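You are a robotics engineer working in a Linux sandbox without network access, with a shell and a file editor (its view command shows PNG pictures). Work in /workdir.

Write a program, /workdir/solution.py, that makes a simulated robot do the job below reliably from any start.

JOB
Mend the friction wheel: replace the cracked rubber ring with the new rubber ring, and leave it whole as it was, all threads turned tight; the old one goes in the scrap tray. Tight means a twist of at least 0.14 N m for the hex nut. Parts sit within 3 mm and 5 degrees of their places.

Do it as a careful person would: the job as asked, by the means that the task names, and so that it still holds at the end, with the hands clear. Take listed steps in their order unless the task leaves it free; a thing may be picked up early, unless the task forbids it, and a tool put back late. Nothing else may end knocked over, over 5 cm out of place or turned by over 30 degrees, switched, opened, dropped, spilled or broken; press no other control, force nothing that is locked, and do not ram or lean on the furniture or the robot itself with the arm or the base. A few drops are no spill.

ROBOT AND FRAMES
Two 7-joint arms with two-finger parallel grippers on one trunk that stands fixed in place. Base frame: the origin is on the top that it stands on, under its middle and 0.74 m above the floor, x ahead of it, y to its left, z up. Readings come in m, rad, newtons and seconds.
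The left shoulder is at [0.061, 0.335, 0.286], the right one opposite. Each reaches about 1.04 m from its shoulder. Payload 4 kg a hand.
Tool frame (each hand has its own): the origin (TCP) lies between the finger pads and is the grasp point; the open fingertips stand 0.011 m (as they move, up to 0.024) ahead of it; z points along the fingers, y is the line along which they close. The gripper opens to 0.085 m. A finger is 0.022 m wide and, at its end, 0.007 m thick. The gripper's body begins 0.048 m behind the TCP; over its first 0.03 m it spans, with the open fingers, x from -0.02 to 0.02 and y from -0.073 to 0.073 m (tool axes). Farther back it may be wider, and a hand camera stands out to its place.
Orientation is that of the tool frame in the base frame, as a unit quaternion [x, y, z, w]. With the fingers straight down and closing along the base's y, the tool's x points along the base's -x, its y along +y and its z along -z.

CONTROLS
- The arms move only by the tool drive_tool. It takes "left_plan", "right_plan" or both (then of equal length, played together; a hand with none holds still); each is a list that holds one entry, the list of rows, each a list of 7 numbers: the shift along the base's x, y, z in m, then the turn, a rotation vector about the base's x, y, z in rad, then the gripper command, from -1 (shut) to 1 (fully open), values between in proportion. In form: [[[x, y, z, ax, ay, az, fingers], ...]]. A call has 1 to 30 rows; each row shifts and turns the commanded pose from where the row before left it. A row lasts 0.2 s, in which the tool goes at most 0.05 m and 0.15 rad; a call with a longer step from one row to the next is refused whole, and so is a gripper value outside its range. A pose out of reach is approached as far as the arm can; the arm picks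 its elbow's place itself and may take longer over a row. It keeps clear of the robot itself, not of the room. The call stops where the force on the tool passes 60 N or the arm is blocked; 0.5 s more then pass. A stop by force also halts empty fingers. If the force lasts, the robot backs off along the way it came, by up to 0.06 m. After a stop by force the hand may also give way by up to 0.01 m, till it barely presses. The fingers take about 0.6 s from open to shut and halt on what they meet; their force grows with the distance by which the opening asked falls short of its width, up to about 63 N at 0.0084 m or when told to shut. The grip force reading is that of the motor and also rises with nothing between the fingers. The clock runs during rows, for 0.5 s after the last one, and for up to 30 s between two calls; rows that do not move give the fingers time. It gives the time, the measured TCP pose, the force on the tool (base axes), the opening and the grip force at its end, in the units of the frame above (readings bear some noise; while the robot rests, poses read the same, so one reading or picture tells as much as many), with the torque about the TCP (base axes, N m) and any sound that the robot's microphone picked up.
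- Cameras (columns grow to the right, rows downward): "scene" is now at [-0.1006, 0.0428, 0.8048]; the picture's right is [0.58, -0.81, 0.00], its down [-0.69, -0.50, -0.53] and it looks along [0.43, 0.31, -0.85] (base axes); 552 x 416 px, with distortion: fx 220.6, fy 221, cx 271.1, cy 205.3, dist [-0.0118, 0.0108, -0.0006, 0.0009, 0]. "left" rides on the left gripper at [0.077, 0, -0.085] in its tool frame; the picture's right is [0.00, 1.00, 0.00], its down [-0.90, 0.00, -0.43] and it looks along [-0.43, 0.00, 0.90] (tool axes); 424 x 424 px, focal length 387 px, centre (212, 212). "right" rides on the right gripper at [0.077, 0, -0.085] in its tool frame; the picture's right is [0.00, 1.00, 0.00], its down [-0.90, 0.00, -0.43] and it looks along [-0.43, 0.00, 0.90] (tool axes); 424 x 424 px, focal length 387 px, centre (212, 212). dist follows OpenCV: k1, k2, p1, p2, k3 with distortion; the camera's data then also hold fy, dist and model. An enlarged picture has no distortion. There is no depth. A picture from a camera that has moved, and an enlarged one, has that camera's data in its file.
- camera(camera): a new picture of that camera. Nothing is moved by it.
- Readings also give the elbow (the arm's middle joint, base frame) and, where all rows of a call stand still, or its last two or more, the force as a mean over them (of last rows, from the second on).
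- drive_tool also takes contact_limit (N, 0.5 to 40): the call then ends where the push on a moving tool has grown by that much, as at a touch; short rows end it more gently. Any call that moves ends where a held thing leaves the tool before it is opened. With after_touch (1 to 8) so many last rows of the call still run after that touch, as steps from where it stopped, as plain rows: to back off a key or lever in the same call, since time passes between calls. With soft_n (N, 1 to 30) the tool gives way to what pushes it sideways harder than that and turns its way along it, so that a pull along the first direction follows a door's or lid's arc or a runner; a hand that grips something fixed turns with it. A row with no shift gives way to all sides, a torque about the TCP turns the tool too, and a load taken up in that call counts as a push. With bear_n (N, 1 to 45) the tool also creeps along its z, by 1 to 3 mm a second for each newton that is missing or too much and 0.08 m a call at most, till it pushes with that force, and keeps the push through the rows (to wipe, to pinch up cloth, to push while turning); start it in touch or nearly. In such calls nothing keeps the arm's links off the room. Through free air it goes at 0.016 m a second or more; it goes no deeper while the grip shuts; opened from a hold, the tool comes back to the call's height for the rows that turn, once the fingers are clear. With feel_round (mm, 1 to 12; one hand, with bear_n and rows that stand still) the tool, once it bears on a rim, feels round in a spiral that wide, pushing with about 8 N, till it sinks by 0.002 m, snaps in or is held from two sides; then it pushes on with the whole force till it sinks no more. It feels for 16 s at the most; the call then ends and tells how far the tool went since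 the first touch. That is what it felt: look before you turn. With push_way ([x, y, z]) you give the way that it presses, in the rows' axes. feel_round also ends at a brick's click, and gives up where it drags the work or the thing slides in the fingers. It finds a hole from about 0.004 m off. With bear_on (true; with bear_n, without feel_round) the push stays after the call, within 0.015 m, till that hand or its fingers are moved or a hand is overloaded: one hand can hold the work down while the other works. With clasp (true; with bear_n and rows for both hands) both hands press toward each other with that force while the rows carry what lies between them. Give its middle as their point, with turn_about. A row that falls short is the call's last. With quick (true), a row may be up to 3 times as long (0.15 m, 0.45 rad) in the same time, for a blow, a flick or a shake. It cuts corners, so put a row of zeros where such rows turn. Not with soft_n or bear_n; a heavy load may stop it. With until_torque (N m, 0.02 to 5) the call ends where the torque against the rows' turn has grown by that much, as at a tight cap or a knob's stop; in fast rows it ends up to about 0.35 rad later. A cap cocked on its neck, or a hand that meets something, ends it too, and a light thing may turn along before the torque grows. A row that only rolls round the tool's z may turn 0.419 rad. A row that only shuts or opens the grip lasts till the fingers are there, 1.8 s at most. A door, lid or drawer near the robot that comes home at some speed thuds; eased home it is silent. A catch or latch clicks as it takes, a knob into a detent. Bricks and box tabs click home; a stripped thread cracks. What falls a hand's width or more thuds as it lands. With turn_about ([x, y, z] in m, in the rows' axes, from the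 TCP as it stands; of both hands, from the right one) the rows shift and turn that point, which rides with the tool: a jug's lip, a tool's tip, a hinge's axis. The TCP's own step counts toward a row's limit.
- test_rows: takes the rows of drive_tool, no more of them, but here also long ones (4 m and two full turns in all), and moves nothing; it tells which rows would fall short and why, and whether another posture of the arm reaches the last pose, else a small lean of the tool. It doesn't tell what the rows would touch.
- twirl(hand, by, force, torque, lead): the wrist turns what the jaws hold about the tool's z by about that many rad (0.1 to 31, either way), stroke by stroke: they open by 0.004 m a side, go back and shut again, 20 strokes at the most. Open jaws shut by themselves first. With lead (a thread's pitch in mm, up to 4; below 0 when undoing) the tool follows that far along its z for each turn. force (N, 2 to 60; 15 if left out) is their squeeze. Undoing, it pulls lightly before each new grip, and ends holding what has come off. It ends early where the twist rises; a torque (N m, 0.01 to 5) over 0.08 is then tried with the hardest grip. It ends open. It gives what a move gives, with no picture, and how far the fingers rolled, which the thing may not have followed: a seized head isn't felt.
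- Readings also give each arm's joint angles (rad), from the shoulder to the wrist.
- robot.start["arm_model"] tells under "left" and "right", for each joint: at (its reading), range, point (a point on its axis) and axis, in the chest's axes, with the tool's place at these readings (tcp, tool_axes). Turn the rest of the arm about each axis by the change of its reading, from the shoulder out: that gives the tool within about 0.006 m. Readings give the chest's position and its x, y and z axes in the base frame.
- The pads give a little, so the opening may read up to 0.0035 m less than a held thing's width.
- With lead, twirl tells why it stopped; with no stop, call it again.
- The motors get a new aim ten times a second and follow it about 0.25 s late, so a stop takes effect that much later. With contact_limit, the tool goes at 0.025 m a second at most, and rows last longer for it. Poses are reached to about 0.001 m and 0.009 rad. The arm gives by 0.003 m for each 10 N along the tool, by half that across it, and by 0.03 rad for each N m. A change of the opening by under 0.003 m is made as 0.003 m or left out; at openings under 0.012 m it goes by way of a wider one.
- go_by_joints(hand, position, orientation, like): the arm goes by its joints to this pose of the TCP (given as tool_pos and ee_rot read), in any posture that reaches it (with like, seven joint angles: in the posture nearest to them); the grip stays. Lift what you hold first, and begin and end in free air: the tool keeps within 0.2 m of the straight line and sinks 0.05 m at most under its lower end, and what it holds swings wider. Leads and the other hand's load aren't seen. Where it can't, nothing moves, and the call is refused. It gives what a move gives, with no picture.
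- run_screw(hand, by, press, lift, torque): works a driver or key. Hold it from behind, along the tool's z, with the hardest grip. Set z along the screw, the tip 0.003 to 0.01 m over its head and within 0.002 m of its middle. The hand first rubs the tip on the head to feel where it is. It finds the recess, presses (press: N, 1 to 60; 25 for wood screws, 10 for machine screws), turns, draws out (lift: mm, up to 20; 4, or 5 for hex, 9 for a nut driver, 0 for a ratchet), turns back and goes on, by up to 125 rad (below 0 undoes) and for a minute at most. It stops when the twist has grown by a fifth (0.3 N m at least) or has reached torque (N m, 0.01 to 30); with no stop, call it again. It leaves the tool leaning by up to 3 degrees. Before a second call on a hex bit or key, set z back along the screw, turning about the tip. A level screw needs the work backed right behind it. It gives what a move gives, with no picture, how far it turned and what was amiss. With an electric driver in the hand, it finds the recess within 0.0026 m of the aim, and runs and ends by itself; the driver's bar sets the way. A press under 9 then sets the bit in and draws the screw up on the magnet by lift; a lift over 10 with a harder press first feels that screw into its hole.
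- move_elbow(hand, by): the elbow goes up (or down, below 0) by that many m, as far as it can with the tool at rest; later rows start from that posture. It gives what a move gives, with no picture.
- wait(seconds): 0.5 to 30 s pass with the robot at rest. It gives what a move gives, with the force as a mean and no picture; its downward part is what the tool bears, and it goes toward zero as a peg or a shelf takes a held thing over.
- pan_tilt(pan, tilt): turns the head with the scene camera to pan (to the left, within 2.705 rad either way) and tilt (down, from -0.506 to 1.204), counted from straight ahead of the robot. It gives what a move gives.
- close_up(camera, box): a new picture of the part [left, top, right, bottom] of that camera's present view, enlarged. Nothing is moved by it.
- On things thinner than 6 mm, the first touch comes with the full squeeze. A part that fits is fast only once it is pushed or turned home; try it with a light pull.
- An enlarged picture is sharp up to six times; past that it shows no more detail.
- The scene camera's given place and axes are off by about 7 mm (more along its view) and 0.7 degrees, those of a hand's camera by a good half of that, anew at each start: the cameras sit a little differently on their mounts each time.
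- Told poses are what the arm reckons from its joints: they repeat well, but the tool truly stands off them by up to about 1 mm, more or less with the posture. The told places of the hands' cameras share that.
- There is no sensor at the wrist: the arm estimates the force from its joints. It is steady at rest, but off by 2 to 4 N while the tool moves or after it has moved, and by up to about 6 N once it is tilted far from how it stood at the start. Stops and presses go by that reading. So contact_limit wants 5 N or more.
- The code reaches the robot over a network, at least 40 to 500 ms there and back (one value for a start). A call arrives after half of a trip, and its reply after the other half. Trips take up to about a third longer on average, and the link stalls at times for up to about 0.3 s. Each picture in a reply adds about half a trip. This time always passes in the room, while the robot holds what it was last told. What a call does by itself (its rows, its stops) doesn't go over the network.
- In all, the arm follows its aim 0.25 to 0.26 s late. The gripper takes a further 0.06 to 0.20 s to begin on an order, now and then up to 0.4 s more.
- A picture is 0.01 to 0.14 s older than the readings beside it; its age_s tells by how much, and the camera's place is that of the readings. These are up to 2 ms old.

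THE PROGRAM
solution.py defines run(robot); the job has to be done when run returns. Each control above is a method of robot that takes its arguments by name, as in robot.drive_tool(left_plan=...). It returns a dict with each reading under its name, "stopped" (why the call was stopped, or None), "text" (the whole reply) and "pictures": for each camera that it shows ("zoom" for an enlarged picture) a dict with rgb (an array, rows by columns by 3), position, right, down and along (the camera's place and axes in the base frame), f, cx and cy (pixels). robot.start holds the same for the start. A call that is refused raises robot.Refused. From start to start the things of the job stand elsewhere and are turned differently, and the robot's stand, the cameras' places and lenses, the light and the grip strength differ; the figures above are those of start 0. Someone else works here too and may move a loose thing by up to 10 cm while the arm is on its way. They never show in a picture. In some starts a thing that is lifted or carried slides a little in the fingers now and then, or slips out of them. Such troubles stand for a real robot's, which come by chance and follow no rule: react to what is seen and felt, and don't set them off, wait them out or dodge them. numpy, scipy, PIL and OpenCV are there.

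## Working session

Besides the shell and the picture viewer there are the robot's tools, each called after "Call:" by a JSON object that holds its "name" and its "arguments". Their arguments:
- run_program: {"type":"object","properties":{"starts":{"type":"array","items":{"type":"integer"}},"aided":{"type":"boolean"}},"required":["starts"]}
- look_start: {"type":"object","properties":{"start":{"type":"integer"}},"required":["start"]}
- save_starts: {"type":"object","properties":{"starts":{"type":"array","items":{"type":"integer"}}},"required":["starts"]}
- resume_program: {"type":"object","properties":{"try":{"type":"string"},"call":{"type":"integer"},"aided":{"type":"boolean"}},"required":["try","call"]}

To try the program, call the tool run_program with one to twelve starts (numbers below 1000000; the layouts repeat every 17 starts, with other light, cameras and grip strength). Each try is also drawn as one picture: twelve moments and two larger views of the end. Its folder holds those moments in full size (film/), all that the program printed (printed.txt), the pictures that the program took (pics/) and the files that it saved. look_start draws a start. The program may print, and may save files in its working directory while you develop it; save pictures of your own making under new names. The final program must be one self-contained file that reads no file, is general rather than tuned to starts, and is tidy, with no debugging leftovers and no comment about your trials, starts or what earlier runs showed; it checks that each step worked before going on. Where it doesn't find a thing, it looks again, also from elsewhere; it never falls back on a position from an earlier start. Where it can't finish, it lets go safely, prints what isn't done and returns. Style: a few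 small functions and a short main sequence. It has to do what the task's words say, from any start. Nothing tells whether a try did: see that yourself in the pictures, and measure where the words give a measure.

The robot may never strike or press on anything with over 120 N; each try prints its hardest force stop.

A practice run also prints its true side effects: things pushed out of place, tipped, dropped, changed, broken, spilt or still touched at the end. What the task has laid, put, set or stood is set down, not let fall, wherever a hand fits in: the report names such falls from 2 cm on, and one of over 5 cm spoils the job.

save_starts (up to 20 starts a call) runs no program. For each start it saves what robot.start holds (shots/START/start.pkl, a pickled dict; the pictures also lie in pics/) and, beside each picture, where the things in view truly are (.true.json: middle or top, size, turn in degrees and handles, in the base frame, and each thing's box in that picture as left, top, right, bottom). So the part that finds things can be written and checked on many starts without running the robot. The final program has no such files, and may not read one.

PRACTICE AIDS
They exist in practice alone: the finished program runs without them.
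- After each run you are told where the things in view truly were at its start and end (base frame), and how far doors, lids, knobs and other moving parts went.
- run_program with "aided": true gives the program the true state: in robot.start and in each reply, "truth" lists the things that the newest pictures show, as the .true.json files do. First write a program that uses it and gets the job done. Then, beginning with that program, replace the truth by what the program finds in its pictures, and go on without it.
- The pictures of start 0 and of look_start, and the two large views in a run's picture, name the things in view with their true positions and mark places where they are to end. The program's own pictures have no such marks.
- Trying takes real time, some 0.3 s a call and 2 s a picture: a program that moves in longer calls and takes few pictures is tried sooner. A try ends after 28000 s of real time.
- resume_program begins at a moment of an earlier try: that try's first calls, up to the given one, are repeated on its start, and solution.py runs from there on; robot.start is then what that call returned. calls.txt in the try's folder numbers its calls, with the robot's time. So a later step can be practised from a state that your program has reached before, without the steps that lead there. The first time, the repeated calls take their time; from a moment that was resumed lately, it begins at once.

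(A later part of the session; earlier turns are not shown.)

```bash
cd /workdir && sed -n 460,900p main.py
```

```text
        return self.point[2] - stance.point[2]

    def lift(self, height, limit=20):
        """Rise gently; True if nothing held the hand back."""
        self.sync()
        start = self.point
        self.go(dict(point=start + UP * height), HOLD, step=min(height / 3, 0.005), contact_limit=limit)
        self.sync()
        return self.point[2] - start[2] > 0.55 * height

    def comes_free(self):
        """Pull lightly at what the fingers hold, and go back if it stays."""
        self.sync()
        stance = self.stance
        free = self.lift(0.006, limit=7) or self.lift(0.006, limit=7)
        if not free:
            self.go(stance._asdict())
        return free

    def let_go(self, width):
        self.sync()
        self.held, self.tip = None, FINGERTIPS
        with suppress(Trouble):
            self.go(dict(width=width), HOLD, HOLD, *self.stance.retreat(), HOLD, step=0.015)

    def holds(self):
        """Something keeps the fingers from closing as far as they were told to."""
        return self.read('gripper_width') > self.width + 0.002

    def grips(self, grasp):
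        return self.holds() and abs(self.read('gripper_width') - grasp.width) < 0.004

    def straighten(self, stance):
        """Go to a stance by the joints, with the elbow over the line from shoulder to hand, unless the arm stands so."""
        pos, rot = stance.of(np.zeros(3)), attitude(stance.yaw, stance.lean)
        ahead = self.ahead(pos)
        like = [-self.sign * ahead, 0.4, 0, 1.6, 0, 1.2, -self.sign * (stance.yaw - ahead)]
        if gap(pos, self.pos) > 0.01 or np.abs(self.read('joint angles') - like)[[0, 2]].max() > 0.7:
            try:
                self.state = self.robot.go_by_joints(hand=self.side, position=pos.tolist(),
                                                     orientation=rot.as_quat().tolist(), like=like)
                self.yaw = stance.yaw
            except self.robot.Refused as refusal:
                print('The arm stays as it is:', refusal)
            self.sync()


# ---------------------------------------------------------------- the things

# Where a thing can lie, the angles it may have there, how far the hand has to turn there, and how it slopes.
Place = namedtuple('Place', 'point angles swing slope', defaults=[0, (0, 0)])


class Part:
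    """A thing with its last known pose and, if it belongs in the wheel, its seat.

    It is `lost` when that pose is in doubt, and has a `lie` when it has been found after that.
    """

    def __init__(self, name, shape, grasp=None, lies=(), rest=0.0):
        self.name, self.shape, self.usual_grasp, self.lies, self.rest = name, shape, grasp, lies, rest
        self.pose = self.seat = self.lie = None
        self.seated = self.lost = False

    @property
    def grasp(self):
        return self.lie.grasp if self.lie else self.usual_grasp

    def settle(self, pose, lie=None):
        self.pose, self.lie, self.seated, self.lost = pose, lie, False, False
        if lie and self.seat and (gap(pose, self.seat.point) < 0.002 + 0.1 * self.shape.radius
                                  and pose[2] < self.seat.point[2] + 0.006):
            self.sit()

    def sit(self):
        self.pose, self.lie, self.seated = np.r_[self.seat.point, self.seat.angles[0], 0], None, True

    def place(self):
        if self.seated:
            return self.seat
        count = {0: 12, D(60): 6}.get((self.lie or self).shape.period, 1)
        return Place(self.pose[:3], spokes(count, self.pose[3]), 0, self.pose[4] * ray(self.pose[3]))

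    def out_of_reach(self):
        raise Trouble(f'no arm can move the {self.name}')

    def has_slid(self, hand):
        """True if the held part is seen to have moved between the fingers; the hand's grip then allows for that."""

    def loosen(self, hand, stance):
        """Get the seated part ready to be taken; the stance to take it from."""
        return stance

    def detach(self, hand, stance):
        """Free the gripped part from its seat."""

    def attach(self, hand, left):
        """Bring the held part home, from `left` over its seat; False if it does not go on."""
        return left < 0.002 or left < 0.02 and hand.feel_round(hand.aimed, 4) < 0.002


class Wrench(Part):
    def has_slid(self, hand):
        """The picture is padded, so that nothing is gained by supposing the handle's far end out of sight."""
        if self.grasp is not WRENCH_GRASP or not hand.holds():
            return False
        hand.sync()
        (turn, _, tip), view = hand.grip, hand.look()
        view.image = np.pad(view.image, ((0, 200), (0, 0), (0, 0)), 'edge')
        drops, pitches = np.arange(-0.03, 0.009, 0.002), hand.lean + np.arange(-0.8, 0.45, 0.04)
        score, pose = scan([view], HANDLE, np.r_[hand.point + UP * HANDLE_HEIGHT, hand.yaw, 0], 0.006, (), drops, pitches)
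        pose = fit([view], HANDLE, pose, (0.02, 0.02, 0.02, 0, 0.3))
        socket = pose[:3] - Rot.from_euler('ZY', pose[3:]).apply(UP * HANDLE_HEIGHT)
        if score < HANDLE.clear or np.linalg.norm((socket - hand.point) / (0.01, 0.01, 0.004)) < 1:
            return False
        x, _, z = hand.rot.inv().apply(socket - hand.pos)
        hand.grip = turn, min(hand.lean - pose[4], D(38)), np.array([x, tip[1], z])
        return True

    def out_of_reach(self):
        """Where there is no room to stand it up, it is first shifted just as it lies, by the middle of its shank."""
        if not self.grasp.pitch:
            super().out_of_reach()
        middle = self.pose[:3] + Rot.from_euler('ZY', self.pose[3:]).apply((SHANK_GRASP.wall, 0, 0))
        grasp = SHANK_GRASP._replace(turns=[D(180)], leans=[D(22), D(-22)], wall=0, rise=middle[2] + SHANK_GRASP.rise, pitch=0)
        self.settle(np.r_[middle[:2], 0, self.pose[3], 0], self.lie._replace(grasp=grasp))


class Nut(Part):
    """Turned by the fingertips, a sixth of a turn at a stroke, so that they stay clear of the hub.

    Its seat is the start of the thread; `lowest` is what the fingers feel of its top when it is run down.
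    """

    lowest = None

    def strokes(self, hand, stance, way, count=1, squeeze=NUT_GRASP.squeeze, sweep=D(60)):
        """Let go, turn back, grip and turn on, `count` times; way is 1 to undo and -1 to do up."""
        start = stance._replace(yaw=stance.yaw - D(30) * (1 + way))
        stroke = [dict(width=NUT_GRASP.opening), start._asdict(), HOLD, dict(width=squeeze),
                  dict(point=start.point + UP * way * STROKE_RISE, yaw=start.yaw + way * sweep), HOLD]
        for done in range(0, count, 3):
            hand.go(stroke[0])
            hand.sync()
            hand.go(*(stroke * min(3, count - done))[1:], turn=0.36, quick=True)
            if hand.read('gripper_width') < NUT_GRASP.width - 0.002:
                raise Trouble(f'the {self.name} is not between the fingers')

    def feel_top(self, hand, stance):
        """Touch the top with shut fingers, and end with them open round the nut."""
        hand.go(dict(width=NUT_GRASP.opening), stance.raised(0.024)._asdict(), dict(width=0), HOLD)
        top = hand.lower(stance)
        hand.go(stance.raised(0.024)._asdict(), dict(width=NUT_GRASP.opening), HOLD)
        if hand.lower(stance) > 0.003:
            raise Trouble(f'the fingers do not get round the {self.name}')
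        return top

    def feel_axis(self, hand, stance):
        """Each grip draws the hand onto the stud's axis along the line of closing; two of them fix it."""
        lines = ray(stance.yaw + np.array([D(90), D(30)]))
        levels = []
        for line in lines:
            hand.go(dict(yaw=hand.yaw + wrap(bearing(line) - D(90) - hand.yaw)), HOLD, dict(width=NUT_GRASP.squeeze), HOLD)
            if not hand.grips(NUT_GRASP):
                raise Trouble(f'the grip on the {self.name} failed')
            levels.append(line @ (hand.read('tool_pos') + Rot.from_quat(hand.read('ee_rot')).apply(stance.tip))[:2])
            hand.go(dict(width=NUT_GRASP.opening))
        self.seat.point[:2] = np.linalg.solve(lines, levels)

    def spin(self, hand, stance, way, height):
        """Run it that way along the stud, to `height` strokes over its lowest; the low stance that it is turned from."""
        top = -math.inf
        for _ in range(8):
            low = stance._replace(point=at(self.seat.point, NUT_SEAT))
            before, top = top, self.feel_top(hand, low)
            if self.lowest is None:
                self.feel_axis(hand, low)
                self.lowest, low = top, stance._replace(point=at(self.seat.point, NUT_SEAT))
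            count = way * round(height - (top - self.lowest) / STROKE_RISE)
            tight = abs(top - before) < 0.001 and top < self.lowest + 0.003
            if tight and way > 0:
                raise Seized(f'the {self.name} is still tight')
            if tight or count <= 3:
                return low
            self.strokes(hand, low, way, count)
        raise Failure(f'the {self.name} does not turn')

    def loosen(self, hand, stance):
        return self.spin(hand, stance, 1, 30).raised(THREAD_START - NUT_SEAT)

    def detach(self, hand, stance):
        for _ in range(16):
            if hand.comes_free():
                return
            self.strokes(hand, stance, 1)
        raise Trouble(f'the {self.name} does not come off')

    def attach(self, hand, left):
        for feel in (False, True) if left < 0.003 else ():
            if feel:
                hand.lower(hand.aimed, slack=0.004)
                hand.feel_round(hand.aimed, 3)
            hand.go(HOLD, dict(yaw=hand.aimed.yaw - D(60)), HOLD, bear_n=5, push_way=[0, 0, -1])
            if not hand.comes_free():
                return True
        return False

    def tighten(self, hand, stance):
        """Run it down until its twist wedges the fingers apart, then go over that stroke again with the hardest grip.

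        A loose nut that is caught by its corners parts the fingers too, so it has to hold once more from its flats.
        """
        def wedged():
            return hand.read('gripper_width') > NUT_GRASP.width + 0.0008

        def holds_until(yaw):
            hand.go(dict(width=NUT_GRASP.squeeze), HOLD, dict(yaw=yaw), HOLD)
            return wedged()

        low = self.spin(hand, stance, -1, 2)
        for _ in range(12):
            self.strokes(hand, low, -1, sweep=D(37))
            if wedged() or holds_until(low.yaw - D(60)):
                self.strokes(hand, low, -1, squeeze=0, sweep=low.yaw - hand.yaw)
                if holds_until(hand.yaw - D(23)):
                    return
        raise Trouble(f'the {self.name} does not get tight')


class Bench:
    """What is known of the table, and the two arms that work on it."""

    def __init__(self, robot):
        self.robot, self.hands = robot, (Hand(robot, 'left'), Hand(robot, 'right'))
        self.wheel, self.tray, self.stand = Part('wheel', DISC), Part('scrap tray', TRAY), Part('wrench stand', STAND)
        self.wrench = Wrench('wrench', WRENCH, WRENCH_GRASP, WRENCH_LIES, WRENCH_REST)
        self.plate = Part('side plate', PLATE, PLATE_GRASP, PLATE_LIES)
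        self.old_ring = Part('cracked ring', OLD_RING, RING_GRASP, RING_LIES)
        self.new_ring = Part('new ring', NEW_RING, RING_GRASP, RING_LIES)
        self.nuts = [Nut(f'{nth} nut', NUT, NUT_GRASP, NUT_LIES) for nth in ('first', 'second', 'third')]
        self.parts = [self.wheel, self.tray, self.stand, self.wrench, self.plate, self.old_ring, self.new_ring, *self.nuts]
        self.near = self.far = self.busy = self.table = None
        self.snags = []

    # ------------------------------------------------------------ getting about

    def obstacles(self, without=None):
        """Upright cylinders (x, y, radius, top) for the things that lie about."""
        return np.array([(*p.pose[:2], p.shape.radius, p.pose[2] + p.shape.height) for p in self.parts
                         if p.pose is not None and not p.seated and p not in (without, *(h.held for h in self.hands))]
                        + [(0, 0, 0, 0)])

    def strain(self, hand, stance, swing=0):
        """How awkward a stance is, for the arm and for the things round the hand."""
        things = np.array([thing for thing in self.obstacles() if gap(thing, stance.point) > 0.6 * thing[2]])
        total = abs(stance.lean) / D(10)
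        for pose in (stance, stance._replace(yaw=stance.yaw + swing)):
            wrist, balls = pose.of(WRIST), pose.of(BALLS[:, :3])
            twist = abs(pose.yaw - hand.ahead(wrist))
            if not 0.25 < np.linalg.norm(wrist - hand.shoulder) < 0.73 or twist > D(160) or (balls[4:, 2] < BALLS[4:, 3]).any():
                return math.inf
            aside = np.linalg.norm(balls[:, None, :2] - things[:, :2], axis=2) - things[:, 2]
            room = np.hypot(np.maximum(aside, 0), np.maximum(balls[:, 2:] - things[:, 3], 0)) - BALLS[:, 3:]
            excess = (*(0.015 - room.min(axis=0)) / 0.004, (0.32 - gap(wrist, hand.shoulder)) / 0.03,
                      (np.abs(balls[:, 0] - 0.19).max() - 0.18) / 0.03, (twist - D(100)) / D(30),
                      *[(0.17 - gap(p, other.shoulder)) / 0.02 for p in (wrist, *balls[-2:]) for other in self.hands])
            total += sum(max(e, 0) for e in excess) / 2
        return total

    def way(self, hand, start, goal, spread=0.06):
        """Legs that rise over the things on the way, cross over and end above or at the goal."""
        points, things = route(start.point, goal.point, hand.shoulder), self.obstacles()
        fine = np.concatenate([np.linspace(a, b, 5) for a, b in zip(points, points[1:])])
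        aside = np.linalg.norm(fine[:, None] - things[:, :2], axis=2).min(axis=0) - things[:, 2]
        height = np.select([aside < spread, aside < 0.15], [things[:, 3] + 0.025, things[:, 3] - 0.03], 0.03).max()
        legs = [dict(tip=goal.tip, point=at(start.point, max(height, start.point[2])))]
        for share, xy in zip(np.linspace(0, 1, len(points))[1:], points[1:]):
            z, yaw, lean = (a + share * (b - a) for a, b in zip((start.point[2], *start[1:3]), (goal.point[2], *goal[1:3])))
            legs.append(dict(point=at(xy, max(z, height)), yaw=yaw, lean=lean))
        return legs

    def stances(self, hand, places, turn=0.0, lean=0.0, tip=FINGERTIPS):
        """(strain, stance, place) for each way the hand can stand at the places, the easiest first."""
        options = []
        for rank, place in enumerate(places):
            for angle in place.angles:
                yaw = angle + turn + place.swing / 2
                along, across = ray(yaw + spokes(4)[:2]) @ place.slope
                middle = Stance(place.point - UP * math.sin(across) * tip[1], yaw, lean + along, tip)
                ahead = hand.ahead(middle.of(WRIST))
                stance = middle._replace(yaw=ahead + wrap(middle.yaw - ahead) - place.swing / 2)
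                cost = self.strain(hand, stance, place.swing) + abs(across) / D(8) + 0.1 * (rank + abs(wrap(yaw - ahead)))
                options.append((cost, stance, place))
        return easiest(options)

    def visit(self, hand, options, spread=0.06):
        """Go above the first of the options that the arm can reach; its stance, or None."""
        hand.sync()
        for _, stance, place in options[:12]:
            legs = self.way(hand, hand.stance.by(stance.tip), stance, spread)
            if hand.can(*legs, *stance.reach_test(place.swing)):
                hand.go(*legs, HOLD)
                return stance
        return None

    def park(self, hand):
        hand.sync()
        hand.tip = FINGERTIPS
        if gap(hand.point, hand.home.point) > 0.01 or hand.point[2] > 0.2:
            with suppress(Stopped):
                hand.go(*self.way(hand, hand.stance, hand.home), dict(width=OPEN), HOLD)
            hand.straighten(hand.home)

    def use(self, hand):
        """Only one arm is out over the table at a time."""
        if self.busy not in (None, hand):
            self.park(self.busy)
        self.busy = hand
        return hand

    # ------------------------------------------------------------ finding things

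    def scene(self):
        return View(self.robot.camera(camera='scene')['pictures']['scene'])

    def taken(self, part):
        """Cylinders (x, y, radius, top) within the things that could be mistaken for a part."""
        twins = [p for p in self.parts if p is not part and p.pose is not None and p.lies and p.lies is part.lies]
        cylinders = [(*p.pose[:2], 0.007 + 0.3 * p.shape.radius, p.pose[2] + p.shape.height) for p in twins]
        if part is self.stand:
            cylinders += [(*p.pose[:2], 0.1, p.shape.height) for p in (self.wheel, self.tray)]
        if part in self.nuts:
            base_screws = self.wheel.pose[:2] + 0.0707 * ray(spokes(12, self.wheel.pose[3] + D(15)))
            cylinders += [(*self.wheel.pose[:2], 0.011, WHEEL.height), *((*xy, 0.005, 0.007) for xy in base_screws)]
        return cylinders

    def sight(self, part, view, reach=0.13):
        """Look for a part round where it last was, or all over the table; True if it shows."""
        guess, reach = (part.pose, reach) if part.pose is not None else (np.array([0.18, 0, part.rest, 0, 0]), 0.8)
        shape = CLOSE_WRENCH if part is self.wrench and view.hand and reach < 0.3 else part.shape
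        for z in dict.fromkeys((min(guess[2], part.rest), part.rest)):
            pose = locate(view, shape, np.r_[guess[:2], z, guess[3], 0], reach, self.taken(part))
            if pose is not None:
                part.settle(pose)
                return True
        return False

    def look_at(self, hand, point, yaws, distance):
        """A view of a point from the easiest stance; None if the arm gets to none."""
        place = Place(point, yaws)
        options = [(strain, stance.by(FINGERTIPS), place) for lean in (0, D(15), D(25))
                   for strain, stance, _ in self.stances(self.use(hand), [place], lean=lean, tip=UP * distance)]
        try:
            return hand.look() if self.visit(hand, easiest(options)) else None
        except Trouble as trouble:
            print('No view from there:', trouble)
            return self.park(hand)

    def find(self, *parts):
        """Look where the first part last was, with the head's camera, and from station to station; those not found."""
        middle = self.wheel.pose if self.wheel.pose is not None else np.zeros(2)
        last = [at(p.pose, 0.03) for p in parts[:1] if p.pose is not None]
        stations = [at((x, middle[1] + y), 0.03) for x in (0.12, 0.3) for y in np.linspace(-0.36, 0.36, 5)]
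        for point in [*last, None, *sorted(stations, key=lambda p: gap(p, (*last, self.near.home.point)[0]))]:
            view = self.scene() if point is None else self.look_at(self.hands[int(point[1] < 0)], point, spokes(12), 0.18)
            parts = [p for p in parts if not (view and (view.hand or p.shape is not NUT)
                                              and (self.sight(p, view) or self.sight(p, view, 0.6)))]
            if not parts:
                break
        return parts

    def look_round(self, point, distance):
        """Two views of a point from different sides, by one hand; none if neither hand gets them."""
        point = np.minimum(point, (0.38, 1, 1))
        for hand in self.far, self.near:
            views = []
            for side in (-50, 50, 0, 120):
                yaws = hand.ahead(point) + np.radians([side, side - 10, side + 10])
                views += filter(None, [self.look_at(hand, point, yaws, distance)])
                if len(views) == 2:
                    return views
        return []

    def hints(self, part, spot):
        """(pose, lie) of what looks like a part from afar: level on the table in one view, or fallen in both."""
        views, start = self.look_round(at(spot, 0.02), 0.15 + part.shape.radius), np.r_[spot[:2], part.rest, 0, 0]
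        if views:
            score, pose = max((scan([view], part.shape, start, 0.13, self.taken(part)) for view in views), key=lambda s: s[0])
            if score > 0.62:
                yield pose, part.lies[0]
            spare, pose, lie = locate_fallen(views, part.lies, start, 0.11, self.taken(part))
            if spare > -0.13:
                yield pose, lie

    def examine(self, part, spot):
        """Look for a part round a spot, however it may lie, and make sure from close by; True if it shows."""
        for pose, lie in self.hints(part, spot):
            views = self.look_round(pose[:3], 0.07 + max(lie.shape.radius, lie.shape.height))
            if not views:
                continue
            spare, pose, lie = locate_fallen(views, part.lies, pose, 0.006 + part.shape.radius, self.taken(part))
            if spare > 0:
                upright = lie is part.lies[0] and pose[2] + abs(pose[4]) * part.shape.radius < 0.004
                if not (upright and part in (self.plate, self.wrench) and self.sight(part, views[0], 0.25)):
                    part.settle(pose, lie)
                return True
        return False

    def search(self, part):
        """Find a lost part: round where it last was, then all over the table. One that was seated may still be."""
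        fallen = part.lies and part.pose is not None
        spots = [part.pose[:2] + offset for offset in [(0, 0), *0.12 * ray(spokes(6))]] if fallen else []
        for _ in range(2):
            if any(self.examine(part, spot) for spot in spots if 0 < spot[0] < 0.44):
                return
            if not self.find(part) and (not fallen or self.examine(part, part.pose)):
                return
        if not part.seated:
            raise Failure(f'the {part.name} is not to be found')
        part.lost = False

    def calibrate(self, hand):
        """Look at the wheel from several sides: that gives its pose and the camera's mount for this arm."""
        views, pose = [], self.wheel.pose
        for offset, distance in ((-60, 0.09), (-20, 0.12), (20, 0.09), (60, 0.12), (0, 0.08), (90, 0.09), (-90, 0.09)):
            view = len(views) < 4 and self.look_at(hand, at(pose, NUT_SEAT), [self.near.ahead(pose[:3]) + D(offset)], distance)
            found = locate(view, WHEEL, pose, 0.05) if view else None
            if found is not None:
                views, pose = views + [view], found
        if len(views) < 2:
            raise Trouble(f'the {hand.side} hand cannot get a good look at the wheel')
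        hand.wheel = self.wheel.pose = fit(views, WHEEL, pose, (0.02, 0.02, 0.0003, 1, 0), (0.004,) * 3 + (0.007,) * 3)
        hand.mount = views[0].mount

    def draw_aside(self, side):
        """Give the arms their roles for a wheel that far to the left, and take them to where they wait."""
        self.use(None)
        self.near, self.far = self.hands if side > 0 else self.hands[::-1]
        for hand, azimuth, reach in ((self.near, D(30) + 2.4 * abs(side), 0.36), (self.far, 0, 0.29)):
            first, hand.home = not hand.home, Stance(at(hand.shoulder[:2] + reach * ray(hand.sign * azimuth), 0.17), 0, 0)
            if first:
```

```bash
cd /workdir && sed -n 900,1310p main.py
```

```text
            if first:
                hand.go(dict(point=np.minimum(hand.point, (0.34, 1, 1))), dict(point=at(hand.home.point, hand.point[2]), yaw=0))
            self.park(hand)

    def survey(self):
        """Find everything."""
        scenes = [View(self.robot.start['pictures']['scene'])]
        self.draw_aside(self.wheel.pose[1] if self.sight(self.wheel, scenes[0]) else 0.0)
        scenes.append(self.scene())
        if not self.sight(self.wheel, scenes[1], 0.6):
            self.search(self.wheel)
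        seen = self.wheel.pose
        self.draw_aside(seen[1])
        for hand in self.far, self.near:
            self.calibrate(hand)
        for scene in scenes:
            scene.position = scene.position + at(self.wheel.pose - seen, 0)
        hidden = [p for p in (self.tray, self.new_ring, self.wrench) if not any(self.sight(p, scene) for scene in scenes)]
        for part in hidden and self.find(*hidden):
            self.search(part)
        cells, room = bare_table(scenes)
        self.table = cells, np.maximum(room, 0.1 - np.linalg.norm(cells - self.new_ring.pose[:3], axis=1))

    def find_seats(self):
        """Set out the wheel's seats as the arm that works on them sees them."""
        centre, angle = self.far.wheel[:2], self.far.wheel[3]
        self.plate.seat = Place(at(centre, PLATE_SEAT), [angle])
        between_studs = [a + d for a in spokes(3, angle + D(60)) for d in (0, D(-15), D(15))]
        self.old_ring.seat = self.new_ring.seat = Place(at(centre, RING_SEAT), between_studs)
        for nut, azimuth in zip(self.nuts, spokes(3, angle)):
            nut.seat = Place(at(centre + STUD_CIRCLE * ray(azimuth), THREAD_START), spokes(2, azimuth), D(-60))
        for part in (self.plate, self.old_ring, *self.nuts):
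            part.sit()

    def centre_seats(self):
        """The studs, found by touch, give the wheel's middle better than the camera does."""
        for part in (self.plate, self.old_ring):
            part.seat.point[:2] = np.mean([nut.seat.point[:2] for nut in self.nuts], axis=0)

    def spots(self, part, hands):
        """Free places on the table that the given hands reach, the nearest to the wheel first."""
        cells, room = self.table
        things = self.obstacles(part)
        aside = np.linalg.norm(cells[:, None, :2] - things[:, :2], axis=2) - things[:, 2] - np.where(things[:, 3] > 0.07, 0.08, 0)
        free = (np.minimum(room - 0.02, aside.min(axis=1) - 0.025) > part.shape.radius) & (room > 0.045) & (cells[:, 0] > 0.14)
        cost = np.linalg.norm(cells - self.wheel.pose[:3], axis=1)
        for hand in self.hands:
            reach = np.linalg.norm(cells[:, :2] - hand.shoulder[:2], axis=1)
            free &= (0.18 < reach) & (reach < (0.67 if hand in hands else 2))
            cost += 3 * np.maximum(0.3 - reach, 0) * (hand in hands)
        return [Place(cell, spokes(12)) for cell in cells[free][np.argsort(cost[free])[:12:2]]]

    # ------------------------------------------------------------ handling things

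    def risk(self, part, stance):
        """How likely the fingers are to snag: where they did before or, for a fallen part, on the wheel, hub or studs."""
        alike = [snag for snag in self.snags if abs(wrap(snag.yaw - stance.yaw, D(180))) < D(25)]
        total = sum(max(7 - gap(snag.of(FINGERTIPS), stance.of(FINGERTIPS)) / 0.002, 0) for snag in alike)
        pins = [(self.plate.seat.point, 0.063, RING_SEAT), (self.plate.seat.point, 0.016, WHEEL.height),
                *((nut.seat.point, 0.0075 if nut.seated else 0.004, NUT_TOP) for nut in self.nuts)]
        tips = stance.of(FINGERTIPS + [(x, y * (part.grasp.opening / 2 + 0.0035), 0) for x in (-0.008, 0, 0.008) for y in (-1, 1)])
        overlaps = [radius + 0.005 - gap(tip, axis) for tip in tips for axis, radius, top in pins if tip[2] < top and part.lie]
        return total + max([0, *overlaps]) / 0.0003

    def ways_to_take(self, hand, part, origin, places):
        """(cost, turn, lean, pick, put) for the ways of taking a part from its origin to one of the places."""
        grasp = part.grasp
        for lean, turn, shift in product(grasp.leans, grasp.turns, grasp.shifts):
            turn, carried = turn + D(180) * (lean < 0), lean - math.copysign(grasp.pitch, lean)
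            rise = grasp.rise + (0.011 * abs(math.sin(lean)) if grasp.pad[2] else 0)
            tip = grasp.pad - attitude(0, lean).inv().apply(at(grasp.wall * ray(-turn) + (shift, 0), rise))
            picks = easiest((strain + self.risk(part, stance), stance, place)
                            for strain, stance, place in self.stances(hand, [origin], turn, lean, tip))
            for pick, put in product(picks[:4], self.stances(hand, places, turn, carried, tip)[:4]):
                yield pick[0] + put[0] + abs(shift) / 0.02, turn, carried, pick, put

    def choose_grip(self, hand, part, places, origin=None):
        """(turn, lean, stance) of the easiest grip with which the hand can also set the part on one of the places."""
        reachable = {}
        for _, turn, lean, pick, put in easiest(self.ways_to_take(hand, part, origin or part.place(), places))[:60]:
            self.use(hand).sync()
            above = pick[1].by(FINGERTIPS)
            legs = [*self.way(hand, hand.stance.by(FINGERTIPS), above), above._asdict(), dict(yaw=above.yaw + pick[2].swing)]
            if id(pick) not in reachable:
                reachable[id(pick)] = hand.can(*legs)
            onward = [*self.way(hand, pick[1], put[1])[::2], put[1].raised(0.05)._asdict(), *put[1].reach_test(put[2].swing)]
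            if reachable[id(pick)] and hand.can(*legs[::2], above._asdict(), *onward):
                return turn, lean, pick[1]
        return None

    def hover(self, hand, stance, width):
        hand.sync()
        hand.go(*self.way(hand, hand.stance.by(FINGERTIPS), stance.by(FINGERTIPS).raised(0.04)), dict(width=width), HOLD)

    def stand_at(self, hand, part, place, width):
        """Hover over a part that is to be worked on where it is; the grip for that."""
        grip = self.choose_grip(hand, part, [place], place)
        if not grip:
            raise Trouble(f'the {part.name} is out of reach')
        self.hover(hand, grip[2], width)
        return grip

    def pinch(self, hand, part, stance):
        """Come down round the part and close on it. One that fell is taken deeper, as its height is less sure."""
        doubt = 0.002 if part.lie else 0
        if hand.lower(stance, 4 * doubt) < 0.003 + doubt:
            hand.go(dict(point=hand.point + UP * doubt, width=part.grasp.squeeze), HOLD, HOLD)
        if not hand.grips(part.grasp):
            self.snags.append(stance)
            raise Trouble(f'the grip on the {part.name} failed')
        hand.sync()

    def take(self, hand, part, turn, lean, stance):
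        """Look at the part from above, grip it and lift it; False if it turns out to lie elsewhere."""
        before = part.pose
        self.hover(hand, stance, part.grasp.opening)
        if part.seated:
            stance = part.loosen(hand, stance)
        elif not part.lie:
            part.lost = not self.sight(part, hand.look())
            change = (part.pose - before)[:4] * (1, 1, 1, bool(part.shape.period))
            if part.lost or np.linalg.norm(change[:3]) > 0.012 or abs(change[3]) > D(25):
                return False
            stance = stance._replace(point=part.pose[:3], yaw=stance.yaw + change[3])
        self.pinch(hand, part, stance)
        tip = hand.rot.inv().apply(stance.point - hand.pos)
        tip[1] = stance.tip[1]
        if part.seated:
            part.detach(hand, stance)
        if part is self.wrench and self.stand.pose is None:
            self.stand.pose = part.pose * (1, 1, 0, 1, 0)
        hand.held, hand.grip, part.seated = part, (turn, lean, tip), False
        if not hand.lift(0.03):
            raise Trouble(f'the {part.name} is stuck')
        return True

    def put(self, hand, places, slack=0.004):
        """Carry the held part to one of the places and lower it until it touches; how high over the place it stays."""
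        part = hand.held
        spread = 0.25 if part.grasp.pitch else max(0.06, part.grasp.wall + 0.045, part.shape.radius + 0.01)
        hand.aimed = self.visit(hand, self.stances(hand, places, *hand.grip), spread)
        if hand.aimed and part.has_slid(hand):
            hand.aimed = self.visit(hand, self.stances(hand, places, *hand.grip), spread)
        if hand.aimed is None:
            raise Trouble(f'the {hand.side} arm reaches no place for the {part.name}')
        left = hand.lower(hand.aimed, slack)
        if not hand.holds():
            raise Trouble(f'the {part.name} has left the hand')
        return left

    def release(self, hand):
        part = hand.held
        hand.let_go(part.grasp.opening)
        part.settle(np.r_[hand.aimed.point, hand.aimed.yaw - hand.grip[0], 0])

    def set_aside(self, hand, hands):
        """Set the held part on the table, where the given hands reach it, and see how it lies."""
        part, spots = hand.held, self.spots(hand.held, hands)
        toppled = bool(part.lie) and part.lie.shape is not part.lies[0].shape
        if self.put(hand, spots, slack=0.012) > 0.02:
            hand.lift(0.03)
            self.put(hand, [s for s in spots if gap(s.point, hand.aimed.point) > 0.03], slack=0.012)
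        self.release(hand)
        part.lost = toppled or not self.sight(part, hand.look())

    def nudge(self, hand, nut):
        """Draw a nut out of a tight spot, under the shut fingertips, toward the nearest open place."""
        (cells, room), seat = self.table, self.old_ring.seat
        between_studs = seat.point[:2] + STUD_CIRCLE * ray(np.array(seat.angles[::3]))
        goals = between_studs if nut.pose[2] > 0.02 else [*cells[room > 0.065], self.tray.pose]
        way = at(0.025 * ray(bearing(min(goals, key=lambda goal: gap(goal, nut.pose))[:2] - nut.pose[:2])), 0)
        nut.lie, self.snags = nut.lie._replace(grasp=NUDGE), []
        stance = self.stand_at(hand, nut, nut.place(), 0)[2]
        pressed = stance.point + UP * (hand.lower(stance, 0.006) - 0.002)
        hand.go(dict(point=pressed), HOLD, dict(point=pressed + way), HOLD, step=0.005, contact_limit=25)
        hand.let_go(NUT_GRASP.opening)
        nut.lost = True

    def recover(self, part, mishap):
        """Set the part down if the hand still holds it; else let go, and give it up as lost unless it is likely to be seated."""
        hand = self.busy
        hand.sync()
        if hand.held and hand.holds() and hand.lift(0.02):
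            return self.set_aside(hand, [hand])
        if hand.held:
            part.pose = np.r_[hand.stance.of(hand.grip[2])[:2], 0, hand.yaw - hand.grip[0], 0]
        part.lost = not (part.seated and isinstance(mishap, Stopped))
        hand.let_go(hand.read('gripper_width') + 0.008)

    def persist(self, part, attempt):
        """Repeat an attempt with a part until it returns True, recovering from mishaps in between."""
        mishap = None
        for _ in range(TRIES):
            try:
                if mishap:
                    self.recover(part, mishap)
                mishap = None
                for lost in [p for p in self.parts if p.lost]:
                    self.search(lost)
                if attempt():
                    return
            except Trouble as trouble:
                print('Trying again:', trouble)
                mishap = trouble
        raise Failure(f'the work on the {part.name} keeps going wrong')

    def bring(self, part, hands, places, arrive):
        """Have one of the hands take a part to one of its places, by way of the table where need be."""
        def attempt():
            if part in self.nuts and part.lie and any(gap(snag.point, part.pose) < 0.012 for snag in self.snags):
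                return self.nudge(self.far, part)
            plans = [(h, True) for h in hands if not part.lie or part.lie.whole] + [(self.far, False), (self.near, False)]
            for hand, direct in plans:
                grip = self.choose_grip(hand, part, places() if direct else self.spots(part, [hand, *hands]))
                if grip:
                    break
            else:
                return part.out_of_reach()
            if self.take(hand, part, *grip) and direct and arrive(hand):
                return True
            if hand.held:
                hand.lift(0.02)
                self.set_aside(hand, [hand] if direct else [hand, *hands])
                part.lost |= direct and part in self.nuts
        self.persist(part, attempt)

    def withdraw(self):
        """Set down whatever is still held, right where it is, and draw the arm back."""
        hand = self.busy
        if hand:
            hand.sync()
            if hand.held:
                hand.lower(hand.stance._replace(point=at(hand.point, 0)))
            hand.let_go(hand.read('gripper_width') + 0.008)
            self.park(hand)


# ---------------------------------------------------------------- the steps

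def nut_place(hand, k):
    stud = hand.wheel[:2] + STUD_CIRCLE * ray(hand.wheel[3] + k * D(120))
    return Place(at(stud, NUT_TOP), spokes(18), D(100))


def break_loose(bench, hand, k):
    """Turn the socket on a nut until it drops over it, and on from there; False if it does not drop, or slips off."""
    def turn_to(angle):
        hand.go(dict(yaw=start.yaw + angle), HOLD, turn=0.07, **PRESS)
        hand.sync()
        return hand.point[2] > NUT_SEAT - 0.003 and hand.grips(WRENCH_GRASP)

    grip = hand.grip
    left = bench.put(hand, [nut_place(hand, k)])
    start = hand.aimed
    for feel in (False, True) if left < 0.0035 and hand.grip is grip else ():
        if feel:
            hand.lower(start, slack=0.004)
            hand.feel_round(start, 3)
        if not turn_to(D(65)):
            break
        if hand.point[2] < NUT_TOP + left - 0.004 or not hand.lift(0.014):
            return turn_to(D(100)) and hand.lift(0.02)
    return False


def loosen_nuts(bench, nuts):
    """Break nuts loose with the wrench, and stand it in its stand again, turned as it was.

    After a miss or a slide the stand sets it upright for a new grip. A nut that is missed three times may be loose already.
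    """
    stand, tight = bench.stand, [bench.nuts.index(nut) for nut in nuts for _ in range(3)]

    def in_stand():
        return [Place(at(stand.pose, WRENCH_REST), spokes(2, stand.pose[3]))]

    def places():
        return [nut_place(bench.near, tight[0])] if tight else in_stand()

    def arrive(hand):
        while tight and break_loose(bench, hand, k := tight.pop(0)):
            tight[:] = [other for other in tight if other != k]
        left = bench.put(hand, in_stand())
        if 0.008 < left < 0.06:
            left = hand.feel_round(hand.aimed, 10)
        stand.lost = not -0.003 < left < 0.016
        if not stand.lost:
            bench.release(hand)
        return not (stand.lost or tight)
    try:
        bench.bring(bench.wrench, [bench.near, bench.far], places, arrive)
    except Failure as failure:
        if tight:
            raise
        print('The wrench is not back in its stand:', failure)
        bench.wrench.lost = stand.lost = False
        bench.withdraw()


def lay_aside(bench, part):
    def arrive(hand):
        bench.set_aside(hand, [hand])
        return True
    bench.bring(part, [bench.far], lambda: bench.spots(part, [bench.far]), arrive)


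def take_off(bench, nut):
    """Unscrew a nut and lay it aside; if it proves to be still tight, use the wrench on it again."""
    for _ in range(3):
        with suppress(Seized):
            return lay_aside(bench, nut)
        loosen_nuts(bench, [nut])
    lay_aside(bench, nut)


def scrap(bench, ring):
    tray = bench.tray

    def places():
        return [Place(at(tray.pose, 0.004), spokes(4, tray.pose[3] + D(a))) for a in (45, 25, 65)]

    def arrive(hand):
        tray.lost = not -0.003 < bench.put(hand, places()) < 0.018
        if not tray.lost:
            bench.release(hand)
            tray.lost = ring.lost = locate(hand.look(), SCRAP_RING, ring.pose, 0.03) is None
        return not tray.lost
    tray.lost = True
    bench.bring(ring, [bench.far, bench.near], places, arrive)


def fit_ring(bench, ring):
    """Lay the ring on the wheel and centre it: each pinch of its wall draws it into place along one line."""
    def arrive(hand):
        if bench.put(hand, [ring.seat]) > 0.02:
            return False
        bench.release(hand)
        ring.sit()
        angles = ring.seat.angles
        for _ in range(3):
            turn, _, stance = bench.stand_at(bench.far, ring, ring.seat._replace(angles=angles), 0.04)
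            bench.pinch(bench.far, ring, stance)
            bench.far.let_go(0.04)
            angles = [a for a in ring.seat.angles if abs(math.cos(a + turn - stance.yaw)) < 0.3]
        return True
    bench.bring(ring, [bench.far, bench.near], lambda: [ring.seat], arrive)


def install(bench, part):
    def arrive(hand):
        if not part.attach(hand, bench.put(hand, [part.seat])):
            return False
        bench.release(hand)
        part.sit()
        return True
    bench.bring(part, [bench.far], lambda: [part.seat], arrive)


def tighten(bench, nut):
    def attempt():
        if not nut.seated:
            install(bench, nut)
        nut.tighten(bench.far, bench.stand_at(bench.far, nut, nut.seat, NUT_GRASP.opening)[2])
        bench.far.let_go(NUT_GRASP.opening)
        return True
    bench.persist(nut, attempt)


def find_the_things(bench):
    bench.survey()
    bench.find_seats()


def take_the_wheel_apart(bench):
    loosen_nuts(bench, bench.nuts)
    for nut in bench.nuts:
        take_off(bench, nut)
    bench.centre_seats()
    lay_aside(bench, bench.plate)


def change_the_ring(bench):
    scrap(bench, bench.old_ring)
    fit_ring(bench, bench.new_ring)


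def put_the_wheel_together(bench):
    for part in (bench.plate, *bench.nuts):
        install(bench, part)


def tighten_the_nuts(bench):
    for nut in bench.nuts:
        tighten(bench, nut)


def run(robot):
    bench = Bench(robot)
    todo = [find_the_things, take_the_wheel_apart, change_the_ring, put_the_wheel_together, tighten_the_nuts]
    try:
        while todo:
            todo[0](bench)
            todo.pop(0)
        print('The wheel is mended.')
    except Exception as trouble:
        print(f'Giving up ({trouble}). Not done:', ', '.join(step.__name__.replace('_', ' ') for step in todo))
    try:
        bench.withdraw()
    except Trouble as trouble:
        print('The arm is not drawn back:', trouble)
```

Call:
{"name": "run_program", "arguments": {"starts": [412,413,414,415,416,417,418,419,420,421,422,423]}}

```text
start 412: the program ran to its end; ended at 1428 s after 594 calls; force stops 0; side effects: none; picture: runs/084_start412/film.png
truly, at the start (base frame, m): new rubber ring middle [0.19, -0.375, 0.007], turned -178.0 degrees; side plate middle [0.2, -0.22, 0.056], turned 90.0 degrees; cracked rubber ring middle [0.2, -0.22, 0.04], turned 90.0 degrees; scrap top [0.302, -0.017, 0.004], turned 93.0 degrees; scrap tray middle [0.302, -0.017, 0.015], turned 93.0 degrees
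truly, at the end (base frame, m): new rubber ring middle [0.2, -0.22, 0.04], turned 167.0 degrees; side plate middle [0.2, -0.22, 0.055], turned 90.0 degrees; hex nut middle [0.165, -0.22, 0.055], turned 88.0 degrees; cracked rubber ring middle [0.303, -0.014, 0.011], turned -166.0 degrees; scrap top [0.302, -0.017, 0.004], turned 93.0 degrees; scrap tray middle [0.302, -0.017, 0.015], turned 93.0 degrees
The wheel is mended.

start 413: the program ran to its end; ended at 1738 s after 599 calls; force stops 0; side effects: none; picture: runs/084_start413/film.png
truly, at the start (base frame, m): new rubber ring middle [0.291, -0.594, 0.007], turned 103.0 degrees; side plate middle [0.2, -0.32, 0.056], turned 90.0 degrees; cracked rubber ring middle [0.2, -0.32, 0.04], turned 90.0 degrees; scrap top [0.255, -0.004, 0.004], turned 101.0 degrees; scrap tray middle [0.255, -0.004, 0.015], turned 101.0 degrees
truly, at the end (base frame, m): new rubber ring middle [0.2, -0.32, 0.04], turned -93.0 degrees; side plate middle [0.2, -0.32, 0.055], turned 90.0 degrees; hex nut middle [0.165, -0.32, 0.055], turned 87.0 degrees; cracked rubber ring middle [0.255, -0.004, 0.011], turned 131.0 degrees; scrap top [0.255, -0.004, 0.004], turned 101.0 degrees; leaflet middle [-0.133, -0.432, 0.133], turned 90.0 degrees; scrap tray middle [0.255, -0.004, 0.015], turned 101.0 degrees
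The wheel is mended.

start 414: the program ran to its end; ended at 1391 s after 574 calls; force stops 0; side effects: none; picture: runs/084_start414/film.png
truly, at the start (base frame, m): new rubber ring middle [0.315, 0.055, 0.007], turned 58.0 degrees; side plate middle [0.15, 0.13, 0.056], turned 90.0 degrees; cracked rubber ring middle [0.15, 0.13, 0.04], turned 90.0 degrees; scrap top [0.234, 0.346, 0.004], turned 86.0 degrees; scrap tray middle [0.234, 0.346, 0.015], turned 86.0 degrees
truly, at the end (base frame, m): new rubber ring middle [0.15, 0.129, 0.04], turned 161.0 degrees; side plate middle [0.151, 0.13, 0.055], turned 90.0 degrees; cracked rubber ring middle [0.237, 0.345, 0.011], turned 56.0 degrees; scrap top [0.234, 0.346, 0.004], turned 86.0 degrees; scrap tray middle [0.234, 0.346, 0.015], turned 86.0 degrees
The wheel is mended.

start 415: the program ran to its end; ended at 1569 s after 609 calls; force stops 0; side effects: none; picture: runs/084_start415/film.png
truly, at the start (base frame, m): new rubber ring middle [0.277, -0.495, 0.007], turned -22.0 degrees; side plate middle [0.2, -0.27, 0.056], turned 90.0 degrees; hex nut middle [0.217, -0.24, 0.055], turned 90.0 degrees; cracked rubber ring middle [0.2, -0.27, 0.04], turned 90.0 degrees; scrap top [0.194, 0.059, 0.004], turned 72.0 degrees
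truly, at the end (base frame, m): new rubber ring middle [0.201, -0.27, 0.04], turned 121.0 degrees; side plate middle [0.201, -0.27, 0.055], turned 90.0 degrees; hex nut middle [0.165, -0.27, 0.055], turned 87.0 degrees; hex nut middle [0.218, -0.24, 0.055], turned 87.0 degrees; cracked rubber ring middle [0.194, 0.059, 0.011], turned 81.0 degrees; scrap top [0.194, 0.059, 0.004], turned 72.0 degrees; scrap tray middle [0.194, 0.059, 0.015], turned 72.0 degrees
The wheel is mended.

start 416: the program ran to its end; ended at 1641 s after 619 calls; force stops 0; side effects: none; picture: runs/084_start416/film.png
truly, at the start (base frame, m): new rubber ring middle [0.322, -0.415, 0.007], turned 73.0 degrees; side plate middle [0.2, -0.32, 0.056], turned 90.0 degrees; cracked rubber ring middle [0.2, -0.32, 0.04], turned 90.0 degrees; scrap top [0.278, -0.138, 0.004], turned 83.0 degrees; scrap tray middle [0.278, -0.138, 0.015], turned 83.0 degrees
truly, at the end (base frame, m): new rubber ring middle [0.201, -0.32, 0.04], turned 52.0 degrees; side plate middle [0.2, -0.32, 0.055], turned 90.0 degrees; hex nut middle [0.165, -0.32, 0.055], turned 87.0 degrees; cracked rubber ring middle [0.277, -0.14, 0.011], turned 26.0 degrees; scrap top [0.278, -0.138, 0.004], turned 83.0 degrees
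Trying again: the left arm stopped: stopped in row 13 (left hand): the held thing left the tool; the commanded pose is now the measured one
Trying again: the left arm stopped: stopped in row 7 (left hand): the held thing left the tool; the commanded pose is now the measured one
The wheel is mended.

start 417: the program ran to its end; ended at 1577 s after 624 calls; force stops 0; side effects: none; picture: runs/084_start417/film.png
truly, at the start (base frame, m): new rubber ring middle [0.297, -0.513, 0.007], turned 99.0 degrees; side plate middle [0.2, -0.32, 0.056], turned 90.0 degrees; cracked rubber ring middle [0.2, -0.32, 0.04], turned 90.0 degrees; scrap top [0.22, -0.026, 0.004], turned 79.0 degrees; scrap tray middle [0.22, -0.026, 0.015], turned 79.0 degrees; socket wrench middle [0.09, -0.188, 0.057], turned 110.0 degrees
truly, at the end (base frame, m): new rubber ring middle [0.2, -0.319, 0.04], turned -118.0 degrees; side plate middle [0.2, -0.319, 0.055], turned 90.0 degrees; hex nut middle [0.165, -0.32, 0.055], turned 25.0 degrees; hex nut middle [0.217, -0.29, 0.055], turned 86.0 degrees; cracked rubber ring middle [0.221, -0.027, 0.011], turned 108.0 degrees; scrap top [0.22, -0.026, 0.004], turned 79.0 degrees; scrap tray middle [0.22, -0.026, 0.015], turned 79.0 degrees
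Trying again: the left arm stopped: stopped in row 18 (left hand): the held thing left the tool; the commanded pose is now the measured one
Trying again: the right arm stopped: stopped in row 4 (right hand): the held thing left the tool; the commanded pose is now the measured one
The wheel is mended.

start 418: the program ran to its end; ended at 1488 s after 578 calls; force stops 0; side effects: none; picture: runs/084_start418/film.png
truly, at the start (base frame, m): new rubber ring middle [0.208, 0.237, 0.007], turned 96.0 degrees; side plate middle [0.15, 0.07, 0.056], turned -90.0 degrees; cracked rubber ring middle [0.15, 0.07, 0.04], turned -90.0 degrees; scrap top [0.07, -0.179, 0.004], turned -88.0 degrees; leaflet middle [0.449, 0.082, 0.133], turned -88.0 degrees; socket wrench middle [0.255, -0.139, 0.057], turned -63.0 degrees; wrench stand middle [0.255, -0.139, 0.019], turned -63.0 degrees
truly, at the end (base frame, m): new rubber ring middle [0.15, 0.071, 0.04], turned 63.0 degrees; side plate middle [0.149, 0.07, 0.055], turned -90.0 degrees; hex nut middle [0.185, 0.07, 0.055], turned -92.0 degrees; hex nut middle [0.132, 0.1, 0.055], turned -153.0 degrees; hex nut middle [0.132, 0.04, 0.055], turned -94.0 degrees; cracked rubber ring middle [0.067, -0.17, 0.011], turned -27.0 degrees; scrap top [0.07, -0.18, 0.004], turned -88.0 degrees; socket wrench middle [0.255, -0.14, 0.057], turned -63.0 degrees; wrench stand middle [0.255, -0.139, 0.019], turned -63.0 degrees; scrap tray middle [0.07, -0.18, 0.015], turned -88.0 degrees; leaflet middle [0.449, 0.082, 0.133], turned -88.0 degrees
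The wheel is mended.

start 419: the program ran to its end; ended at 1667 s after 586 calls; force stops 0; side effects: none; picture: runs/084_start419/film.png
truly, at the start (base frame, m): new rubber ring middle [0.213, -0.559, 0.007], turned 103.0 degrees; side plate middle [0.2, -0.32, 0.056], turned 90.0 degrees; cracked rubber ring middle [0.2, -0.32, 0.04], turned 90.0 degrees; scrap top [0.306, -0.093, 0.004], turned 88.0 degrees; scrap tray middle [0.306, -0.093, 0.015], turned 88.0 degrees
truly, at the end (base frame, m): new rubber ring middle [0.201, -0.319, 0.04], turned 158.0 degrees; side plate middle [0.2, -0.32, 0.055], turned 90.0 degrees; hex nut middle [0.165, -0.32, 0.055], turned 87.0 degrees; cracked rubber ring middle [0.306, -0.092, 0.011], turned -172.0 degrees; scrap top [0.306, -0.093, 0.004], turned 88.0 degrees; leaflet middle [-0.123, -0.415, 0.133], turned 89.0 degrees
The wheel is mended.

start 420: the program ran to its end; ended at 1511 s after 581 calls; force stops 0; side effects: none; picture: runs/084_start420/film.png
truly, at the start (base frame, m): new rubber ring middle [0.309, -0.401, 0.007], turned 178.0 degrees; side plate middle [0.2, -0.22, 0.056], turned 90.0 degrees; hex nut middle [0.165, -0.22, 0.055], turned 90.0 degrees; hex nut middle [0.217, -0.25, 0.055], turned 90.0 degrees; cracked rubber ring middle [0.2, -0.22, 0.04], turned 90.0 degrees; scrap top [0.288, 0.053, 0.004], turned 115.0 degrees; scrap tray middle [0.288, 0.053, 0.015], turned 115.0 degrees
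truly, at the end (base frame, m): new rubber ring middle [0.2, -0.22, 0.04], turned 73.0 degrees; side plate middle [0.201, -0.22, 0.055], turned 90.0 degrees; hex nut middle [0.165, -0.22, 0.055], turned 87.0 degrees; hex nut middle [0.217, -0.25, 0.055], turned 88.0 degrees; cracked rubber ring middle [0.29, 0.054, 0.011], turned 33.0 degrees; scrap top [0.288, 0.053, 0.004], turned 115.0 degrees; scrap tray middle [0.288, 0.053, 0.015], turned 115.0 degrees
The wheel is mended.

start 421: the program ran to its end; ended at 1596 s after 627 calls; force stops 0; side effects: none; picture: runs/084_start421/film.png
truly, at the start (base frame, m): new rubber ring middle [0.198, 0.299, 0.007], turned -74.0 degrees; side plate middle [0.15, 0.07, 0.056], turned -90.0 degrees; cracked rubber ring middle [0.15, 0.07, 0.04], turned -90.0 degrees; scrap top [0.038, -0.167, 0.004], turned -87.0 degrees; auger grease tin middle [0.579, 0.53, 0.463], turned -89.0 degrees; gearbox oil bottle middle [0.579, 0.4, 0.528], turned -107.0 degrees; socket wrench middle [0.248, -0.062, 0.057], turned -94.0 degrees; leaflet middle [0.454, 0.241, 0.133], turned -99.0 degrees; wrench stand middle [0.248, -0.062, 0.019], turned -94.0 degrees
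truly, at the end (base frame, m): new rubber ring middle [0.15, 0.07, 0.04], turned -6.0 degrees; side plate middle [0.15, 0.07, 0.055], turned -90.0 degrees; hex nut middle [0.185, 0.07, 0.055], turned -93.0 degrees; hex nut middle [0.132, 0.1, 0.055], turned -93.0 degrees; hex nut middle [0.132, 0.04, 0.055], turned -94.0 degrees; cracked rubber ring middle [0.038, -0.168, 0.011], turned -118.0 degrees; scrap top [0.038, -0.167, 0.004], turned -87.0 degrees; socket wrench middle [0.249, -0.062, 0.057], turned -94.0 degrees; wrench stand middle [0.248, -0.062, 0.019], turned -94.0 degrees; leaflet middle [0.454, 0.241, 0.133], turned -99.0 degrees; auger grease tin middle [0.579, 0.53, 0.463], turned -89.0 degrees; scrap tray middle [0.038, -0.167, 0.015], turned -87.0 degrees; chute slick can middle [0.579, -0.45, 0.514], turned -106.0 degrees; gearbox oil bottle middle [0.579, 0.4, 0.528], turned -107.0 degrees
Trying again: the right arm stopped: stopped in row 12 (right hand): the held thing left the tool; the commanded pose is now the measured one
Trying again: the right arm stopped: stopped in row 4 (right hand): the held thing left the tool; the commanded pose is now the measured one
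The wheel is mended.

start 422: the program ran to its end; ended at 1370 s after 580 calls; force stops 0; side effects: none; picture: runs/084_start422/film.png
truly, at the start (base frame, m): new rubber ring middle [0.275, -0.407, 0.007], turned 164.0 degrees; side plate middle [0.2, -0.22, 0.056], turned 90.0 degrees; cracked rubber ring middle [0.2, -0.22, 0.04], turned 90.0 degrees; scrap top [0.286, 0.085, 0.004], turned 106.0 degrees; scrap tray middle [0.286, 0.085, 0.015], turned 106.0 degrees; socket wrench middle [0.106, -0.074, 0.057], turned 100.0 degrees
truly, at the end (base frame, m): new rubber ring middle [0.201, -0.219, 0.04], turned 89.0 degrees; side plate middle [0.2, -0.22, 0.055], turned 90.0 degrees; hex nut middle [0.165, -0.22, 0.055], turned 87.0 degrees; hex nut middle [0.217, -0.19, 0.055], turned 85.0 degrees; cracked rubber ring middle [0.287, 0.084, 0.011], turned 26.0 degrees; scrap top [0.286, 0.085, 0.004], turned 106.0 degrees; scrap tray middle [0.286, 0.085, 0.015], turned 106.0 degrees
The wheel is mended.

start 423: the program ran to its end; ended at 1640 s after 635 calls; force stops 0; side effects: none; picture: runs/084_start423/film.png
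truly, at the start (base frame, m): new rubber ring middle [0.316, -0.381, 0.007], turned -159.0 degrees; side plate middle [0.2, -0.27, 0.056], turned 90.0 degrees; cracked rubber ring middle [0.2, -0.27, 0.04], turned 90.0 degrees; scrap top [0.17, 0.054, 0.004], turned 93.0 degrees
truly, at the end (base frame, m): new rubber ring middle [0.2, -0.269, 0.04], turned 128.0 degrees; side plate middle [0.2, -0.27, 0.055], turned 91.0 degrees; hex nut middle [0.165, -0.27, 0.055], turned 87.0 degrees; cracked rubber ring middle [0.17, 0.054, 0.011], turned 36.0 degrees; scrap top [0.17, 0.054, 0.004], turned 93.0 degrees; scrap tray middle [0.17, 0.054, 0.015], turned 93.0 degrees
Trying again: the left arm stopped: stopped in row 6 (left hand): the held thing left the tool; the commanded pose is now the measured one
The wheel is mended.
```

```bash
cd /workdir && ls runs/084_start412 runs/084_start412/film; cat mont.py; python3 mont.py /tmp/a.png 3 1 runs/084_start41[2-7]/film/11_*; python3 mont.py /tmp/b.png 3 1 runs/084_start41[89]/film/11_* runs/084_start42[0-3]/film/11_*
```

```text
runs/084_start412:
calls.txt
film
film.png
pics
printed.txt
solution.py

runs/084_start412/film:
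00_0s.png
01_32s.png
02_83s.png
03_133s.png
04_210s.png
05_315s.png
06_495s.png
07_691s.png
08_857s.png
09_1005s.png
10_1240s.png
11_1428s.png
import sys
from PIL import Image, ImageDraw
def mont(files,out,cols=3,scale=1.0):
    ims=[Image.open(f).convert('RGB') for f in files]
    ims=[i.resize((int(i.width*scale),int(i.height*scale)),Image.LANCZOS) for i in ims]
    w=max(i.width for i in ims);h=max(i.height for i in ims)
    W=Image.new('RGB',(w*cols,h*((len(ims)+cols-1)//cols)))
    for k,im in enumerate(ims):
        ImageDraw.Draw(im).text((3,3),'/'.join(files[k].split('/')[-3:]),fill=(255,0,255))
        W.paste(im,((k%cols)*w,(k//cols)*h))
    W.save(out)
if __name__=='__main__':
    mont(sys.argv[4:],sys.argv[1],int(sys.argv[2]),float(sys.argv[3]))
```

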